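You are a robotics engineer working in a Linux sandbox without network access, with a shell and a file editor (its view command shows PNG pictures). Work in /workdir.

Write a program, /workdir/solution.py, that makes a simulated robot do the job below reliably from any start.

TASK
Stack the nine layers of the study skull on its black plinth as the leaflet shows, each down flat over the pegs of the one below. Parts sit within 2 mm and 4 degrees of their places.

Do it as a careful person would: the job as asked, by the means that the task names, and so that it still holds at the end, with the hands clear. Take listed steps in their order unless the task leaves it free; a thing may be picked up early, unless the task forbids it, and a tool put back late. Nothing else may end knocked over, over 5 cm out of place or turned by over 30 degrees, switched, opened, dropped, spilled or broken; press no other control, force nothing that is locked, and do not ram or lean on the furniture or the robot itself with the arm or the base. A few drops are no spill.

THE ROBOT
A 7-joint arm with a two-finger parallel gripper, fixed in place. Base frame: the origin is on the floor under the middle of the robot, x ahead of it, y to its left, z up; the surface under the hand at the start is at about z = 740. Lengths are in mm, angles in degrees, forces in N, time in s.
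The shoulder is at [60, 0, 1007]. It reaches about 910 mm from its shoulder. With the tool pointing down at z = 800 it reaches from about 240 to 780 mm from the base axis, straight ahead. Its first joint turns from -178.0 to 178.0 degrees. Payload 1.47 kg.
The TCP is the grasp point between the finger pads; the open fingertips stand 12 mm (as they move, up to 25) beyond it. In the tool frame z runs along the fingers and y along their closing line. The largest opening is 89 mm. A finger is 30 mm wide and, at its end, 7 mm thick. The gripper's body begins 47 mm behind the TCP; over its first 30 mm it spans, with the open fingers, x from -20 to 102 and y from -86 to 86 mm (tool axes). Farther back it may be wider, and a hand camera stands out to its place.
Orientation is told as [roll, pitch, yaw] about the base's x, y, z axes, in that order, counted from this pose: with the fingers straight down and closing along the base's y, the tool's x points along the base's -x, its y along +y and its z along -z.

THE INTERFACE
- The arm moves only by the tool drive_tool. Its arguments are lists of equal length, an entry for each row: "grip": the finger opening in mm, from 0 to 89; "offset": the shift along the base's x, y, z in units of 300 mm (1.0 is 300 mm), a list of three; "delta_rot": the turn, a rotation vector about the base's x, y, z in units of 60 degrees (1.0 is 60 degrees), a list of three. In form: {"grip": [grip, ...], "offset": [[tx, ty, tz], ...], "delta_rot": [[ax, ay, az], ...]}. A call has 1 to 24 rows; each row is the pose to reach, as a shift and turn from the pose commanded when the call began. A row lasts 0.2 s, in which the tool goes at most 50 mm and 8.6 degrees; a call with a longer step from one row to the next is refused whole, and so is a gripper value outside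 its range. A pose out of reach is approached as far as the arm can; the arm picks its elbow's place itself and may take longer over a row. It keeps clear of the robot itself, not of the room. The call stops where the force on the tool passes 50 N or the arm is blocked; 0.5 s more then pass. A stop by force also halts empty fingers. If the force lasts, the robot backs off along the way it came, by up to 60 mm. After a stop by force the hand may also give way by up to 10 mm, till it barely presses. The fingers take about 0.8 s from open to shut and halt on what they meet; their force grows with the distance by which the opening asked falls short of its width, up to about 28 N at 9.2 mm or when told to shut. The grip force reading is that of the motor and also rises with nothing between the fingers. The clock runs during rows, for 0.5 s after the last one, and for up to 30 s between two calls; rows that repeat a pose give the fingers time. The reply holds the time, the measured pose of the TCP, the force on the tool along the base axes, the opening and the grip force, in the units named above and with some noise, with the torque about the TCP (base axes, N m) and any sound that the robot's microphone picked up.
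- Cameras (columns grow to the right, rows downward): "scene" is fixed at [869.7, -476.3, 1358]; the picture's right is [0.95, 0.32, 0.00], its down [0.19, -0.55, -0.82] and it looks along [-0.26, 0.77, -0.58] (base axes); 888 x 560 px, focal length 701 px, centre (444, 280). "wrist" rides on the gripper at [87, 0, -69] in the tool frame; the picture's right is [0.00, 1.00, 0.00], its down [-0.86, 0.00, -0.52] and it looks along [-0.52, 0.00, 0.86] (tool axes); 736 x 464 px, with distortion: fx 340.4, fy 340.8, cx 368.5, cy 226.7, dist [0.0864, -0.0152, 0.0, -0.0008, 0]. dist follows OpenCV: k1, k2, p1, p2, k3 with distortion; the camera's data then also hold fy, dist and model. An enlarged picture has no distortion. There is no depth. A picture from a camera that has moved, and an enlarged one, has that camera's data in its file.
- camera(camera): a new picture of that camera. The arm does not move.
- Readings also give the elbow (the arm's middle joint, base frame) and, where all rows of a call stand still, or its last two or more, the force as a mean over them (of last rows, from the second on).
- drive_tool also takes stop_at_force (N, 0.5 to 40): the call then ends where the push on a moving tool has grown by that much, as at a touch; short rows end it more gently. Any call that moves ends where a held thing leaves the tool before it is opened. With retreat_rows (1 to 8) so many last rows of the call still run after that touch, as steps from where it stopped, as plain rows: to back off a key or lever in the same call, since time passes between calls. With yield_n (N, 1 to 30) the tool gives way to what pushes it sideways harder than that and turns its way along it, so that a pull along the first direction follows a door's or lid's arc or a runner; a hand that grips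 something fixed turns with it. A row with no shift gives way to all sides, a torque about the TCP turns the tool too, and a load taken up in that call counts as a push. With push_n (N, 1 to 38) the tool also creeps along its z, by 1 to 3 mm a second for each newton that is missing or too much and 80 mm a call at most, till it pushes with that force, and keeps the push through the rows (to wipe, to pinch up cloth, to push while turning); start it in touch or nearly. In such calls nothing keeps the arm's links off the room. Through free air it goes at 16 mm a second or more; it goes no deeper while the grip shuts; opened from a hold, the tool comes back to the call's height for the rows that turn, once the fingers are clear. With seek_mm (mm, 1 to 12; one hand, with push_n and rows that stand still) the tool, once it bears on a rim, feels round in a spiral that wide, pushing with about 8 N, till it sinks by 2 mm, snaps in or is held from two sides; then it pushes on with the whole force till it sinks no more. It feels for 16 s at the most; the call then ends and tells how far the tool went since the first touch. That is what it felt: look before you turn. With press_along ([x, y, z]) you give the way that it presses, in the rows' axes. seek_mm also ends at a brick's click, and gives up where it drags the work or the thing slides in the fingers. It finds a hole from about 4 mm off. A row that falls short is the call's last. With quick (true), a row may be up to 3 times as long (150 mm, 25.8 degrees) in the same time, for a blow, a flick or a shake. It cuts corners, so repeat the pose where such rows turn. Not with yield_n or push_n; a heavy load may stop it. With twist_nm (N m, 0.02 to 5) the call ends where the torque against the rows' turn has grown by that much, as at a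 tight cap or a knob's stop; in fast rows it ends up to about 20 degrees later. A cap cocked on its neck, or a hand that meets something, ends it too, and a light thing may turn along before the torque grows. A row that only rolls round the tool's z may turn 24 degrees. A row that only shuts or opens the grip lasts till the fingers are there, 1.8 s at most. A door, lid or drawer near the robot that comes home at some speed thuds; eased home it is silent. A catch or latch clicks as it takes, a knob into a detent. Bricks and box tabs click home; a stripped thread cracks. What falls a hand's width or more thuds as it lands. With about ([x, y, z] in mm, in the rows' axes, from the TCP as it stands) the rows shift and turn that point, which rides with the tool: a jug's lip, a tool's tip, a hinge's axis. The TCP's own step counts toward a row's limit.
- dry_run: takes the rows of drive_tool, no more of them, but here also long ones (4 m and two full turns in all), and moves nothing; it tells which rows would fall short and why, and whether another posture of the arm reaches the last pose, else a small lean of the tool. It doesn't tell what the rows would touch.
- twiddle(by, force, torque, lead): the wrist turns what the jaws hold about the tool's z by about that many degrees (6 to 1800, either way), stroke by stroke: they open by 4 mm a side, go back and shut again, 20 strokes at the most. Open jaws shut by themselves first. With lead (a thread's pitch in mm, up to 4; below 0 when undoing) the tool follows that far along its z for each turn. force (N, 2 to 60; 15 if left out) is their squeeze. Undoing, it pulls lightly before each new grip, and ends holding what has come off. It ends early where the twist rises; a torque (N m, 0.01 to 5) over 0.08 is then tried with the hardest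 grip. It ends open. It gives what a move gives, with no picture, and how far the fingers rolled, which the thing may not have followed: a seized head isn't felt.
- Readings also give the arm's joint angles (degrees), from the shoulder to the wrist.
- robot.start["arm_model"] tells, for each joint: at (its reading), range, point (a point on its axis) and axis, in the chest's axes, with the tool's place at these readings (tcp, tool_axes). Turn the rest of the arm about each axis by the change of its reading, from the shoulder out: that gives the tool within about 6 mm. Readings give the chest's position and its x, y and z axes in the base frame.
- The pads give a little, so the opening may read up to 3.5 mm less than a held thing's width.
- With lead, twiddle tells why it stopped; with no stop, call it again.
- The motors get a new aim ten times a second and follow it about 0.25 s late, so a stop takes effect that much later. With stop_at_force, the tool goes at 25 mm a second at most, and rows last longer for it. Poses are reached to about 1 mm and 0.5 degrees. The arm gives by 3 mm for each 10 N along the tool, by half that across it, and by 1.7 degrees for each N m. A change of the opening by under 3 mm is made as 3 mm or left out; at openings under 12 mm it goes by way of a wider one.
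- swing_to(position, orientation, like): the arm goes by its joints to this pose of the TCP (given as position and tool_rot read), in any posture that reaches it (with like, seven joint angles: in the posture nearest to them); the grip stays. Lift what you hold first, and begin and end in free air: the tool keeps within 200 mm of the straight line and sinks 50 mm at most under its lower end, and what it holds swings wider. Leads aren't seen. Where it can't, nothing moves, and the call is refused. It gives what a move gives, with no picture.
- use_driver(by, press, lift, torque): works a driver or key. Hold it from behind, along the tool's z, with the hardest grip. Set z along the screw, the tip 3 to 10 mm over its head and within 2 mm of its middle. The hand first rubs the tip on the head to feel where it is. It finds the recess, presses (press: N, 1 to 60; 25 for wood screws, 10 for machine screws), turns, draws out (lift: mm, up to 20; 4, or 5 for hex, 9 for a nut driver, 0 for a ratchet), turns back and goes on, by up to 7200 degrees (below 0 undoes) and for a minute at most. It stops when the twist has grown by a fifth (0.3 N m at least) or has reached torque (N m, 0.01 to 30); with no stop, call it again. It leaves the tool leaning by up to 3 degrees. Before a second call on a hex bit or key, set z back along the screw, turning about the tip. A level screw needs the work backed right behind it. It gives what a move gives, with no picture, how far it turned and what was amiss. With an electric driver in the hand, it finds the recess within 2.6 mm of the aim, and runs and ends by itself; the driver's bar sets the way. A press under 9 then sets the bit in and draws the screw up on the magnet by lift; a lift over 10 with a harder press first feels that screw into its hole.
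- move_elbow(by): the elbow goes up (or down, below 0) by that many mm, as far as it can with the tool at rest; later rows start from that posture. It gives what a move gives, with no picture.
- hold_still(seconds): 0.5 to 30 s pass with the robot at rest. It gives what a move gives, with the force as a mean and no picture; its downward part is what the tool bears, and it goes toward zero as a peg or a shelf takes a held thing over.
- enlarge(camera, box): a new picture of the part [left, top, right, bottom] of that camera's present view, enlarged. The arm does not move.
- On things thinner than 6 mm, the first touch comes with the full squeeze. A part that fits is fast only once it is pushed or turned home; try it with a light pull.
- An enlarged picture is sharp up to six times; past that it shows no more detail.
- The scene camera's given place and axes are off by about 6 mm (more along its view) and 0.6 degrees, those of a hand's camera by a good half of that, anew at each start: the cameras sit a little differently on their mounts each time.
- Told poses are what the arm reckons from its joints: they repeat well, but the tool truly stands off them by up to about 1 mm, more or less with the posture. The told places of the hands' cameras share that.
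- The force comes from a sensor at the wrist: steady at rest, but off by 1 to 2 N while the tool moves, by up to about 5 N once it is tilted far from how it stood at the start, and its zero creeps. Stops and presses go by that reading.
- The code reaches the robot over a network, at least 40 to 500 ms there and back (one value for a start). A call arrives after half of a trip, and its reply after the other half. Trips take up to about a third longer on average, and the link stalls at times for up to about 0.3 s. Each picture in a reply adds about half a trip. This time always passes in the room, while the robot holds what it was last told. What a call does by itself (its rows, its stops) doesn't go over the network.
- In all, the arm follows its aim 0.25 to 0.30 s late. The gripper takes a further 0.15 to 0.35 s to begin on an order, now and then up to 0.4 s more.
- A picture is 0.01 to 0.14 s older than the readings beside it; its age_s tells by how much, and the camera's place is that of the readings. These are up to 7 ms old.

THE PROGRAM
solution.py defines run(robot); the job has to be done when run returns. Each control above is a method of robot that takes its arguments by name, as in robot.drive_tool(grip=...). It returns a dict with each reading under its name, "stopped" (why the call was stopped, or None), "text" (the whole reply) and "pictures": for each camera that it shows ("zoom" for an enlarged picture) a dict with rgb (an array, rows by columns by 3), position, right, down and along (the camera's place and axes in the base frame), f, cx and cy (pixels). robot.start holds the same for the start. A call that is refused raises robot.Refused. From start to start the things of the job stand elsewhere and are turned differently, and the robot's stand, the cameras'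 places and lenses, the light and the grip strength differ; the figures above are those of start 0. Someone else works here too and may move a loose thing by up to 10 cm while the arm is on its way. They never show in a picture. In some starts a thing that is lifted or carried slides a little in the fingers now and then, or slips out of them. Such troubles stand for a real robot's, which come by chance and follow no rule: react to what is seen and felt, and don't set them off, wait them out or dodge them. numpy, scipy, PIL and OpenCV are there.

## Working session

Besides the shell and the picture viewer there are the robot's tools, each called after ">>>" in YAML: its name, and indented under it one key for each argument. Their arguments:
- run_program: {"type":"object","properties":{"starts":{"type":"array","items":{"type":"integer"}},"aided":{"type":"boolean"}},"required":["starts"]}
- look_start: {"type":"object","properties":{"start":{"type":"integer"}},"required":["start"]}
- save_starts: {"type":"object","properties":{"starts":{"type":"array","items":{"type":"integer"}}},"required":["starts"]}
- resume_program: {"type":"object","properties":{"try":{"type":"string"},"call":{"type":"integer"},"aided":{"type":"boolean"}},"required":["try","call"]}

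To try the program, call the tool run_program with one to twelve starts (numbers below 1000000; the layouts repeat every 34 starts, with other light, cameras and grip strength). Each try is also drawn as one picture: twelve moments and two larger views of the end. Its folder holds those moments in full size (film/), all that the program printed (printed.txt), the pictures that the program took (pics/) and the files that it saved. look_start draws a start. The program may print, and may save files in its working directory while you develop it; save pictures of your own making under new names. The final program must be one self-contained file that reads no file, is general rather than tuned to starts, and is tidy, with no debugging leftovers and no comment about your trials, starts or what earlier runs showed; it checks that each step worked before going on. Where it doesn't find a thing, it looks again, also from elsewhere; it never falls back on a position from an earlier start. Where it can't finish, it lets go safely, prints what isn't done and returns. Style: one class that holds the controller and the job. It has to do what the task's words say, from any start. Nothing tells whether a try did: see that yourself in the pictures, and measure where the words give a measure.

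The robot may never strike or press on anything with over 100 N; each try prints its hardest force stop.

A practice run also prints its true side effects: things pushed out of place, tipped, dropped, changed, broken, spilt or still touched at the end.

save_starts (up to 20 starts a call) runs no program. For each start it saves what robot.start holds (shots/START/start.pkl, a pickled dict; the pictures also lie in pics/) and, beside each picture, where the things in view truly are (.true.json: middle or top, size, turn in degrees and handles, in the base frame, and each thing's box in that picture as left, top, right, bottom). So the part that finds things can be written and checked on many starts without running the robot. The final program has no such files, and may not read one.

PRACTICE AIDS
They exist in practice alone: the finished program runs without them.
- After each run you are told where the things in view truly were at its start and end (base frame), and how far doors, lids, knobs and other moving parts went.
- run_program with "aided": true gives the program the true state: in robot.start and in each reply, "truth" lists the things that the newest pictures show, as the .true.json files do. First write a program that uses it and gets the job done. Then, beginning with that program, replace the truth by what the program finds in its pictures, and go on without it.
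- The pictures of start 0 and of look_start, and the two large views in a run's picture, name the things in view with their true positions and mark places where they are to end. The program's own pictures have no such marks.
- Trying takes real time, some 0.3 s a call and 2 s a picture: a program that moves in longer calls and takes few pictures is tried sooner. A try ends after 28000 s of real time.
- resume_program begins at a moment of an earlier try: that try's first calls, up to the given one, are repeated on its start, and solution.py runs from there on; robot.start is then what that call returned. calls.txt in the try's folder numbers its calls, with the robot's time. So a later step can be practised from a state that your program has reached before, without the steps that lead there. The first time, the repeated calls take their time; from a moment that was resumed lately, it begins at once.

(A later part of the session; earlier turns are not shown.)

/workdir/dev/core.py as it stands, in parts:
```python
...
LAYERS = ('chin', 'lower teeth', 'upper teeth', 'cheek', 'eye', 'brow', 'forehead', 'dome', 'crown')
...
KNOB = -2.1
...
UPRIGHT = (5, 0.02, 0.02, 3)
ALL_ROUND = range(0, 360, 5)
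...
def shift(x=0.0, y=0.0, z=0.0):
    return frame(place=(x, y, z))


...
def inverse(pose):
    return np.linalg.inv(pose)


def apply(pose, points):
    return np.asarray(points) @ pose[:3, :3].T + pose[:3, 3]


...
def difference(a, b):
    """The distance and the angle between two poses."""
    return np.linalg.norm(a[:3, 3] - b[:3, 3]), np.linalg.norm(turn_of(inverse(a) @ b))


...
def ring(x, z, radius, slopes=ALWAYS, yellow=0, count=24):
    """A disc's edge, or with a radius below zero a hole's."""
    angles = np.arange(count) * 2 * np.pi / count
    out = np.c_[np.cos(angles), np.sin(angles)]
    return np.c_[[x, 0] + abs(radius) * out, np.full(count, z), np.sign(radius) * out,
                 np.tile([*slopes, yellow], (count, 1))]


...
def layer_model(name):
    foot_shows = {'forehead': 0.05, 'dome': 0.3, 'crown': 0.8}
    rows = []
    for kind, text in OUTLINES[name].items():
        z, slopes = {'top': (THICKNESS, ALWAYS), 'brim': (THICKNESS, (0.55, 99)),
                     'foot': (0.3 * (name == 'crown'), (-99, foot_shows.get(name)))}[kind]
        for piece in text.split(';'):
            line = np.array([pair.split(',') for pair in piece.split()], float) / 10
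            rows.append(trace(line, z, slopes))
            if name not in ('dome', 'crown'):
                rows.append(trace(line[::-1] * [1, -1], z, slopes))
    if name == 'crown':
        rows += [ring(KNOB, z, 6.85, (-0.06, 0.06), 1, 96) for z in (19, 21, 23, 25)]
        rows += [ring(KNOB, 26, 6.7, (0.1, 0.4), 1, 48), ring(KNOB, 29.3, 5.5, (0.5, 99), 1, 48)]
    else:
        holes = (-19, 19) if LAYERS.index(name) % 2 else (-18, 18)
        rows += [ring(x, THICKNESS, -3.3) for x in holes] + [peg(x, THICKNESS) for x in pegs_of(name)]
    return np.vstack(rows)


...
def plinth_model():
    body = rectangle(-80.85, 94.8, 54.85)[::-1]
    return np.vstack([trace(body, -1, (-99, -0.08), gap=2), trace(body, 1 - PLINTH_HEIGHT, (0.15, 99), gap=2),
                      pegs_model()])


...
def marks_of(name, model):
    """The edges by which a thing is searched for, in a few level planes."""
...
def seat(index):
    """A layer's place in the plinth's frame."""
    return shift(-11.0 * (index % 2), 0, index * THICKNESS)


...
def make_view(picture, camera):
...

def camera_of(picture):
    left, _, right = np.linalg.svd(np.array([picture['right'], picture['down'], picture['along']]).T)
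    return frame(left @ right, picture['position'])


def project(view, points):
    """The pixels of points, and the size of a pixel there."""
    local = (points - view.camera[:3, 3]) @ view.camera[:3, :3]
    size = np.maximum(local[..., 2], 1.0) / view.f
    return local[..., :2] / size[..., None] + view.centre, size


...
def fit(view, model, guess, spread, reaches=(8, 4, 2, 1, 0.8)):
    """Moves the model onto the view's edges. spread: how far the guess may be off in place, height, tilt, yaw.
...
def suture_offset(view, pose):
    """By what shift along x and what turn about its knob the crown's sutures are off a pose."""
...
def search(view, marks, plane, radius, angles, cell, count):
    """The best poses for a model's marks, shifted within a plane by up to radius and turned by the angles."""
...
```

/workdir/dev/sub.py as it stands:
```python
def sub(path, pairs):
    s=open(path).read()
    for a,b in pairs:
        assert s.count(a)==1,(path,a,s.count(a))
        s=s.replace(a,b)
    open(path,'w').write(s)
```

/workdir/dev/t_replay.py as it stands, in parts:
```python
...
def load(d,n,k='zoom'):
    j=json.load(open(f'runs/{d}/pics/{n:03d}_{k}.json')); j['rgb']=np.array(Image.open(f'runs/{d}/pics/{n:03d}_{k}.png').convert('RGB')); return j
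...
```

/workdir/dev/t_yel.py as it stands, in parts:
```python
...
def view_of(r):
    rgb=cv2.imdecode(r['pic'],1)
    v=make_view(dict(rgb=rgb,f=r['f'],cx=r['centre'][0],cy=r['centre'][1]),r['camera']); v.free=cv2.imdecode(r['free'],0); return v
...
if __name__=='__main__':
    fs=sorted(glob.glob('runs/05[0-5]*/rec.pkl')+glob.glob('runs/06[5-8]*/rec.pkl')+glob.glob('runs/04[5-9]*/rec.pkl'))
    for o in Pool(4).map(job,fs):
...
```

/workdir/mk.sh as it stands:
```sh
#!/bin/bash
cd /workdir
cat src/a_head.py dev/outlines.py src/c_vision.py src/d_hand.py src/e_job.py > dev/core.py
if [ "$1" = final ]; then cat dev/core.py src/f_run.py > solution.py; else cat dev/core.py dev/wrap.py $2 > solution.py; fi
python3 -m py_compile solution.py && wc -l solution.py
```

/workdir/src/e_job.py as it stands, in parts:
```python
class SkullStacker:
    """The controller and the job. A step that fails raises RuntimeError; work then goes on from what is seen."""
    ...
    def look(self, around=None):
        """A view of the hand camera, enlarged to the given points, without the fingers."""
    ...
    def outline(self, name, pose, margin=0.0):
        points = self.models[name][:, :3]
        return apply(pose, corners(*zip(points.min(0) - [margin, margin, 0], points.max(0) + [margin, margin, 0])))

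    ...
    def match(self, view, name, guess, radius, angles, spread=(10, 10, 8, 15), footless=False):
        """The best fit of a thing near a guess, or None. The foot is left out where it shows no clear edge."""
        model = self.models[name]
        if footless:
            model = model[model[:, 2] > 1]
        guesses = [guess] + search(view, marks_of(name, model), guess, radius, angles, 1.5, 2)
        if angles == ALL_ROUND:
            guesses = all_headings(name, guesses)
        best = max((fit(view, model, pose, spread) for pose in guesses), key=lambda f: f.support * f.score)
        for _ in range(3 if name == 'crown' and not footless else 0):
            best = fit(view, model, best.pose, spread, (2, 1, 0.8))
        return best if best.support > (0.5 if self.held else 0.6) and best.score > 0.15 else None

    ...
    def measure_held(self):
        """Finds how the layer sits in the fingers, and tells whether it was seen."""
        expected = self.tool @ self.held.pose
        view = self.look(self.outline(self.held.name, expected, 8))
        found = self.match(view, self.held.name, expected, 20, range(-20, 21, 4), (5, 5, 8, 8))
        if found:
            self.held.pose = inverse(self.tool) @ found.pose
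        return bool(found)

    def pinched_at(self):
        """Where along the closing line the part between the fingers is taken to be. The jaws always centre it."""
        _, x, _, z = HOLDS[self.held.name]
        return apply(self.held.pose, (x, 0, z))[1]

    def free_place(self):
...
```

```bash
cd /workdir && grep -E "match_on_pegs crown sup 0\.[678]|seen_offset plinth sup 0\.[67]" runs/05[0-5]*/trace.txt runs/06[5-8]*/trace.txt | cut -c1-130; cat > dev/shr.py <<'E'
import sys,pickle; sys.path.insert(0,'dev')
from core import *
ims=[]
for a in sys.argv[1:]:
    run,i=a.split(':'); r=pickle.load(open(f'runs/{run}/rec.pkl','rb'))[int(i)]
    rgb=cv2.imdecode(r['pic'],1); im=rgb[:,:,::-1].copy()
    v=make_view(dict(rgb=rgb,f=r['f'],cx=r['centre'][0],cy=r['centre'][1]),r['camera']); v.free=cv2.imdecode(r['free'],0)
    m=plinth_model() if r['name']=='plinth' else layer_model(r['name'])
    if r['k'].get('footless'): m=m[m[:,2]>1]
    im[v.free==0]=(im[v.free==0]*0.7).astype(np.uint8)
    P=r['found']; f=fit(v,m,P,UPRIGHT,(0.8,))
    eye=apply(inverse(P),v.camera[:3,3]); ray=m[:,:3]-eye; sl=(ray[:,:2]*m[:,3:5]).sum(1)/-ray[:,2]; fa=(sl>=m[:,5])&(sl<=m[:,6])
    for pts,c in ((m[fa,:3],(0,0,255)),(f.points,(0,255,0))):
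        for p in project(v,apply(P,pts))[0]: cv2.circle(im,tuple(int(round(x)) for x in p),1,c,-1)
    ims.append(cv2.resize(im,None,fx=600/im.shape[0],fy=600/im.shape[0]))
cv2.imwrite('a.png',np.hstack(ims))
E
python3 dev/shr.py 068_start259:91 068_start259:89
```

```text
runs/051_start226/trace.txt: M 80 match_on_pegs crown sup 0.74 sc 0.74 vs guess [-0.31, 0.3, -0.0][0.0, 0.0, -0.0] z 845.60 tilt 0
runs/054_start226/trace.txt: M 91 match_on_pegs crown sup 0.70 sc 0.70 vs guess [0.32, 0.25, -0.0][0.0, 0.0, -0.0] z 845.60 tilt 0
runs/054_start226/trace.txt: M 97 match_on_pegs crown sup 0.63 sc 0.63 vs guess [-0.25, 0.09, -0.0][-0.0, 0.0, -0.0] z 845.60 tilt
runs/055_start243/trace.txt: M 108 seen_offset plinth sup 0.73 sc 0.53 vs guess [0.23, 0.13, 0.0][-0.0, -0.0, -0.07] z 756.00 tilt
runs/055_start259/trace.txt: M 104 seen_offset plinth sup 0.69 sc 0.50 vs guess [1.08, -0.68, 0.0][0.0, -0.0, 0.14] z 756.00 tilt 
runs/055_start259/trace.txt: M 110 seen_offset plinth sup 0.70 sc 0.50 vs guess [-0.02, -0.46, 0.0][0.0, -0.0, 0.14] z 756.00 tilt
runs/065_start226/trace.txt: M 87 match_on_pegs crown sup 0.65 sc 0.65 vs guess [0.05, 0.56, -0.0][-0.0, 0.0, -0.01] z 845.60 tilt
runs/065_start226/trace.txt: M 89 match_on_pegs crown sup 0.87 sc 0.87 vs guess [0.13, 0.74, -0.0][0.0, -0.0, -0.01] z 845.60 tilt
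runs/065_start226/trace.txt: M 90 seen_offset plinth sup 0.68 sc 0.49 vs guess [1.0, -0.19, 0.0][-0.0, -0.0, -0.41] z 756.00 tilt 
runs/065_start259/trace.txt: M 84 seen_offset plinth sup 0.69 sc 0.50 vs guess [0.56, -1.16, 0.0][0.0, -0.0, -0.6] z 756.00 tilt 0
runs/065_start259/trace.txt: M 90 seen_offset plinth sup 0.67 sc 0.47 vs guess [0.06, 0.96, 0.0][0.0, -0.0, -0.12] z 756.00 tilt 0
runs/065_start259/trace.txt: M 96 seen_offset plinth sup 0.70 sc 0.50 vs guess [-0.47, 0.52, 0.0][0.0, -0.0, -0.15] z 756.00 tilt 
runs/065_start259/trace.txt: M 102 seen_offset plinth sup 0.70 sc 0.51 vs guess [-0.11, 0.01, 0.0][0.0, -0.0, -0.64] z 756.00 tilt
runs/065_start280/trace.txt: M 54 seen_offset plinth sup 0.79 sc 0.48 vs guess [0.31, -0.33, 0.0][-0.0, -0.0, 0.18] z 755.99 tilt 
runs/065_start280/trace.txt: M 77 match_on_pegs crown sup 0.64 sc 0.64 vs guess [-0.03, 0.14, -0.0][-0.0, 0.0, -0.0] z 845.60 tilt
runs/067_start290/trace.txt: M 36 seen_offset plinth sup 0.76 sc 0.45 vs guess [-0.76, 0.38, -0.0][0.0, 0.0, -0.03] z 755.99 tilt 
runs/068_start259/trace.txt: M 91 seen_offset plinth sup 0.68 sc 0.49 vs guess [1.47, -1.39, 0.0][0.0, -0.0, -0.46] z 756.00 tilt 
runs/068_start259/trace.txt: M 97 seen_offset plinth sup 0.70 sc 0.50 vs guess [-0.49, -0.68, 0.0][0.0, -0.0, -0.46] z 756.00 tilt
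runs/068_start290/trace.txt: M 12 seen_offset plinth sup 0.78 sc 0.71 vs guess [0.25, 0.12, -0.0][0.0, 0.0, 0.02] z 755.99 tilt 0.
runs/068_start290/trace.txt: M 20 seen_offset plinth sup 0.79 sc 0.65 vs guess [0.14, -0.16, -0.0][-0.0, 0.0, 0.02] z 755.99 tilt 
runs/068_start290/trace.txt: M 33 seen_offset plinth sup 0.71 sc 0.52 vs guess [-0.67, -0.44, -0.0][-0.0, 0.0, -0.22] z 755.99 til
runs/068_start290/trace.txt: M 38 seen_offset plinth sup 0.73 sc 0.54 vs guess [0.35, -0.26, -0.0][0.0, 0.0, -0.37] z 755.99 tilt 
runs/068_start290/trace.txt: M 46 seen_offset plinth sup 0.75 sc 0.45 vs guess [-0.41, -0.14, -0.0][-0.0, 0.0, 0.2] z 755.99 tilt 
runs/068_start290/trace.txt: M 54 seen_offset plinth sup 0.79 sc 0.50 vs guess [-0.42, -0.71, -0.0][0.0, 0.0, -0.42] z 755.99 tilt
```

View /workdir/a.png

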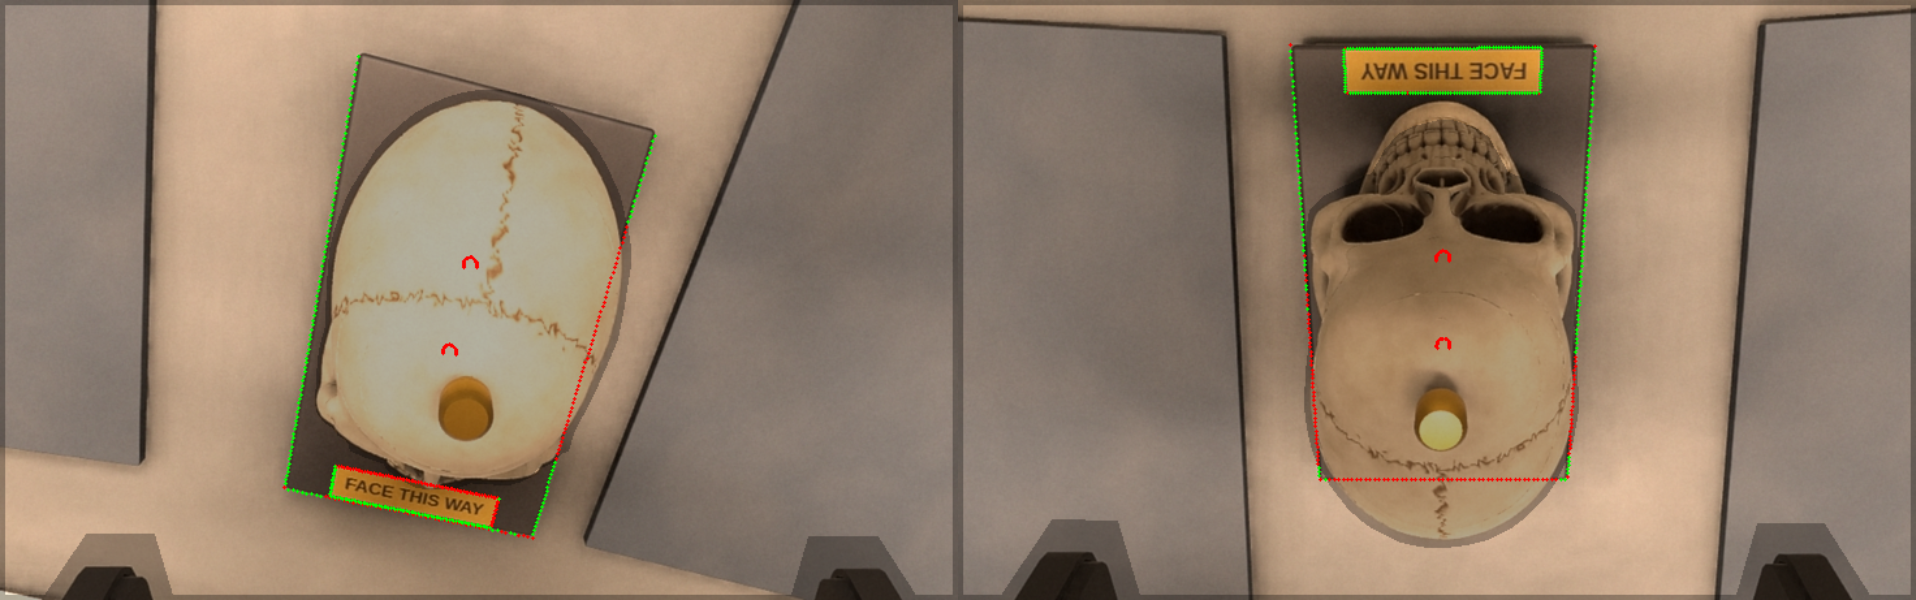

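```bash
cd /workdir && cat > dev/t_fp.py <<'E'
import sys,pickle,glob,collections; sys.path.insert(0,'dev')
from core import *
from t_yel import view_of
M={n:layer_model(n) for n in LAYERS}
D=collections.defaultdict(list)
for f in sorted(glob.glob('runs/06[5-8]*/rec.pkl')+glob.glob('runs/055*/rec.pkl')):
    for r in pickle.load(open(f,'rb')):
        if r['who']!='match_on_pegs' or r['name']=='crown' or r['found'] is None: continue
        i=LAYERS.index(r['name']); n=LAYERS[i+1]; v=view_of(r)
        g=r['found']@inverse(seat(i))@seat(i+1); m=M[n]; m=m[m[:,2]>1]
        G=[g]+search(v,marks_of(n,m),g,10,[0],1.5,2)
        a=max((fit(v,m,p,UPRIGHT) for p in G),key=lambda f:f.support*f.score)
        # the right layer, but taken to be 7 mm lower than it is
        m=M[r['name']]; m=m[m[:,2]>1]; g=r['found']@shift(z=-7)
        G=[g]+search(v,marks_of(r['name'],m),g,10,[0],1.5,2)
        b=max((fit(v,m,p,UPRIGHT) for p in G),key=lambda f:f.support*f.score)
        c=max((fit(v,m,p,(10,10,8,15)) for p in G),key=lambda f:f.support*f.score)
        D[n].append((a.support,b.support,(inverse(g)@c.pose)[2,3]))
for n,v in D.items(): v=np.array(v); print(n,len(v),'absent max',v[:,0].max().round(2),'| below on pegs: sup max',v[:,1].max().round(2),'free dz min',v[:,2].min().round(1))
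E
python3 dev/t_fp.py; python3 dev/shr.py 065_start226:87 065_start280:77
```

```text
lower teeth 19 absent max 0.08 | below on pegs: sup max 0.3 free dz min 5.7
upper teeth 19 absent max 0.15 | below on pegs: sup max 0.29 free dz min 5.8
cheek 29 absent max 0.18 | below on pegs: sup max 0.34 free dz min 5.7
eye 21 absent max 0.23 | below on pegs: sup max 0.41 free dz min 5.8
brow 33 absent max 0.44 | below on pegs: sup max 0.39 free dz min 5.8
forehead 29 absent max 0.36 | below on pegs: sup max 0.4 free dz min 5.8
dome 25 absent max 0.35 | below on pegs: sup max 0.56 free dz min 5.5
crown 27 absent max 0.79 | below on pegs: sup max 0.61 free dz min 5.6
```

View /workdir/a.png

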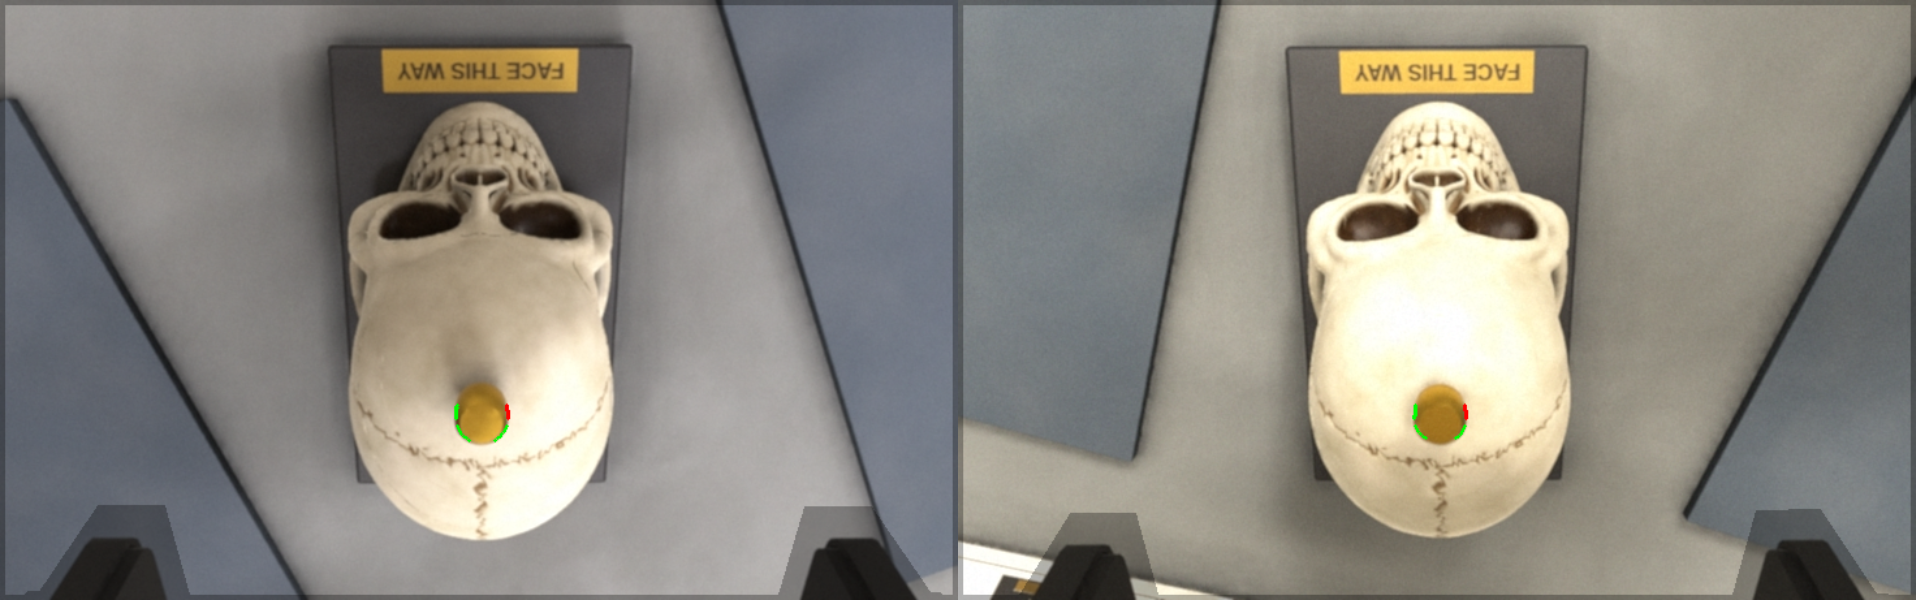

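```bash
cd /workdir && cat > dev/t_kr.py <<'E'
import sys,pickle,glob,collections; sys.path.insert(0,'dev')
from core import *
from t_yel import view_of
M=layer_model('crown'); M=M[M[:,2]>1]
R=[]
for f in sorted(glob.glob('runs/06[5-8]*/rec.pkl')+glob.glob('runs/05[1-5]*/rec.pkl')):
    for r in pickle.load(open(f,'rb')):
        if r['who']!='match_on_pegs' or r['name']!='crown' or r['found'] is None: continue
        v=view_of(r); row=[]
        for d in (0,-.05,-.1,-.15,-.2,-.3):
            m=M.copy(); m[:,:2]+=d*m[:,3:5]
            row.append(fit(v,m,r['guess'],UPRIGHT).support)
        R.append(row)
R=np.array(R); print(len(R)); print(np.sort(R,0)[:8].round(2)); print(R.mean(0).round(3))
E
python3 dev/t_kr.py
```

```text
125
[[0.63 0.69 0.86 0.85 0.77 0.6 ]
 [0.64 0.74 0.88 0.86 0.83 0.6 ]
 [0.65 0.89 0.88 0.86 0.84 0.61]
 [0.7  0.9  0.88 0.86 0.86 0.61]
 [0.74 0.91 0.89 0.87 0.86 0.61]
 [0.87 0.91 0.89 0.88 0.86 0.61]
 [0.9  0.91 0.89 0.88 0.86 0.62]
 [0.93 0.93 0.89 0.88 0.86 0.62]]
[0.979 0.983 0.983 0.976 0.965 0.805]
```

```bash
cd /workdir && python3 - <<'E'
import sys; sys.path.insert(0,'dev')
from sub import sub
sub('src/c_vision.py',[
("ring(KNOB, z, 6.85, (-0.06, 0.06), 1, 96)","ring(KNOB, z, 6.75, (-0.06, 0.06), 1, 96)"),
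("ring(KNOB, 26, 6.7, (0.1, 0.4), 1, 48)","ring(KNOB, 26, 6.6, (0.1, 0.4), 1, 48)"),
('''def camera_of(picture):
''','''def by_hue(view):
    """The view with yellowness in the place of brightness."""
    return SimpleNamespace(**vars(view) | {'shades': [view.shades[1]] * 2, 'slopes': np.tile(view.slopes[..., 2:], 2)})


def camera_of(picture):
'''),
])
sub('src/e_job.py',[
("best.support > (0.5 if self.held else 0.6) and","best.support > (0.6 if angles == ALL_ROUND else 0.5) and"),
('''        """Finds how the layer sits in the fingers, and tells whether it was seen."""
        expected = self.tool @ self.held.pose
        view = self.look(self.outline(self.held.name, expected, 8))
        found = self.match(view, self.held.name, expected, 20, range(-20, 21, 4), (5, 5, 8, 8))
        if found:
            self.held.pose = inverse(self.tool) @ found.pose
        return bool(found)
''','''        """Finds how the layer sits in the fingers, and tells whether it was seen.

        In the hand's shadow it may be no brighter than the table, but it stays yellower.
        """
        expected = self.tool @ self.held.pose
        plain = self.look(self.outline(self.held.name, expected, 8))
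        for view in (plain, by_hue(plain)):
            found = self.match(view, self.held.name, expected, 20, range(-20, 21, 4), (5, 5, 8, 8))
            if found:
                self.held.pose = inverse(self.tool) @ found.pose
                return True
        return False
'''),
])
E
./mk.sh; python3 dev/t_kr.py; cat > /tmp/t.py <<'E'
import sys,pickle; sys.path.insert(0,'dev')
from core import *
from t_yel import view_of
r=pickle.load(open('runs/068_start259/rec.pkl','rb'))[84]; v=view_of(r)
s=SimpleNamespace(models={'crown':layer_model('crown')},held=True)
for w in (v,by_hue(v)):
    q=SkullStacker.match(s,w,'crown',r['guess'],20,range(-20,21,4),(5,5,8,8)); print(q and (q.support,difference(q.pose,r['guess'])))
E
python3 /tmp/t.py; python3 dev/t_yel.py crown | head -12; cat dev/t_sut5.py | head -40
```

```text
1386 solution.py
125
[[0.86 0.83 0.83 0.6  0.59 0.31]
 [0.86 0.85 0.84 0.62 0.6  0.49]
 [0.88 0.86 0.84 0.62 0.6  0.5 ]
 [0.88 0.86 0.84 0.63 0.61 0.53]
 [0.88 0.86 0.85 0.64 0.61 0.53]
 [0.88 0.86 0.86 0.64 0.61 0.53]
 [0.88 0.86 0.86 0.65 0.61 0.53]
 [0.89 0.86 0.86 0.65 0.62 0.54]]
[0.977 0.969 0.957 0.896 0.803 0.658]
None
(np.float64(0.9856115107913669), (np.float64(0.3583658023278626), np.float64(0.9885142401023493)))
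051_start226 76 crown 1.00 [0.2, 0.1, -0.3, 0.3, -0.2, 5.8] | 1.00 [0.4, 0.0, 0.1, 0.3, 0.3, 5.8]
051_start236 99 crown 1.00 [-0.2, -0.8, -0.3, 0.1, 0.6, 0.7] | 0.78 [0.5, -0.9, 0.5, 0.2, 1.2, 0.6]
051_start254 71 crown 0.97 [-0.7, 0.8, 0.5, -0.2, 0.6, 1.3] | 0.96 [-0.8, 0.8, 0.8, -0.0, 0.4, 1.3]
051_start264 76 crown 0.92 [0.3, -0.7, -0.0, -0.3, 0.1, 1.1] | 0.99 [0.3, -0.8, 0.2, 0.2, -0.2, 0.8]
051_start267 90 crown 0.99 [0.5, -0.5, -0.0, -0.2, 0.3, 3.3] | 0.97 [0.4, -1.1, 0.7, 0.2, 0.2, 3.6]
051_start271 82 crown 0.99 [0.0, 0.6, 0.1, -0.2, 0.2, 0.8] | 0.99 [0.2, 0.5, 0.4, -0.0, 0.1, 1.1]
054_start226 87 crown 0.87 [0.4, -0.1, 0.3, 0.1, -0.2, -0.1] | 1.00 [0.5, 0.0, 0.6, -0.1, 0.0, -0.1]
054_start232 97 crown 0.99 [-0.1, 0.3, 0.5, 0.4, 0.4, -0.5] | 0.92 [-0.4, 0.6, 1.2, 0.1, -0.3, 0.1]
054_start235 91 crown 0.96 [-0.0, -0.3, 0.6, 0.9, -0.6, -0.3] | 0.99 [0.1, -0.4, 0.9, 1.1, -0.5, 0.3]
054_start250 86 crown 0.96 [0.2, -0.3, -0.4, 0.2, 0.0, -0.1] | 0.94 [-0.3, -0.3, -0.9, -0.1, 2.3, -1.3]
054_start254 74 crown 0.88 [-0.9, 0.5, 0.0, -0.1, 0.4, 0.6] | 0.99 [-1.1, 0.4, 0.2, -0.1, 0.2, 0.5]
054_start263 103 crown 0.72 [0.6, 0.3, -0.4, 0.4, -0.5, -0.6] | 0.89 [0.5, 0.3, -0.3, 0.0, -0.6, -0.5]
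from t_cy2 import *
C=pickle.load(open('/tmp/crowns.pkl','rb'))
offsets = corners(np.arange(-4, 4.1, 0.25), np.arange(-15, 15.1, 0.5))
L=np.array([apply(shift(KNOB + x) @ spin(z=angle) @ shift(-KNOB), SUTURES) for x, angle in offsets])
near=(np.abs(offsets)<=(1.5,4.5)).all(1); out={}; T=[]
for n,r,p in C:
    v=rview(r); pixels,size=project(v,apply(p,L))
    for k in (0,.25,.5,1):
      for b in (.5,.35):
        fine,coarse=(sample(cv2.GaussianBlur(v.shades[1]-k*v.shades[0],(0,0),blur/size.mean()),pixels) for blur in (b,2))
        for nm,d in (('mean',(fine-coarse).mean(1)),('med',np.median(fine-coarse,1))):
            out.setdefault((k,b,nm),[]).append(d[~near].max()/d[near].max())
    if out[0,.5,'mean'][-1]>.9: T.append(cv2.resize(cv2.imdecode(r['pic'],1)[...,::-1],(600,380))); print(n)
for k,v in out.items(): print(k,np.sort(v)[-5:].round(2),np.median(v).round(2))
cv2.imwrite('/workdir/a.png',np.hstack(T[:3]))
```

```bash
cd /workdir && cat > /tmp/t.py <<'E'
import sys,pickle,glob; sys.path.insert(0,'dev')
from core import *
from t_yel import view_of
s=SimpleNamespace(models={'crown':layer_model('crown')},held=None); R=[]
for f in sorted(glob.glob('runs/06[5-8]*/rec.pkl')+glob.glob('runs/05[1-5]*/rec.pkl')):
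    for r in pickle.load(open(f,'rb')):
        if r['who']!='match_on_pegs' or r['name']!='crown' or r['found'] is None or r['width']<60: continue
        v=view_of(r); q=SkullStacker.match(s,v,'crown',r['guess'],10,[0],UPRIGHT,True)
        R.append(suture_offset(v,q.pose))
R=np.array(R); print(len(R)); print(np.unique(R[:,0],return_counts=True)); print(np.unique(R[:,1],return_counts=True))
E
python3 /tmp/t.py; ./mk.sh final; awk 'length>120' solution.py; python3 -m pyflakes solution.py 2>&1 | head; cp solution.py final_v6.py; cp -r src src_v12
```

```text
110
(array([-0.75, -0.5 , -0.25,  0.  ,  0.25,  0.5 ,  0.75,  1.  ]), array([ 4, 29, 21, 18, 25,  3,  8,  2]))
(array([-1.5, -1. , -0.5,  0. ,  0.5,  1. ,  1.5,  2. ]), array([ 4,  7, 16, 40, 33,  2,  7,  1]))
1302 solution.py
python3.13: No module named pyflakes
```

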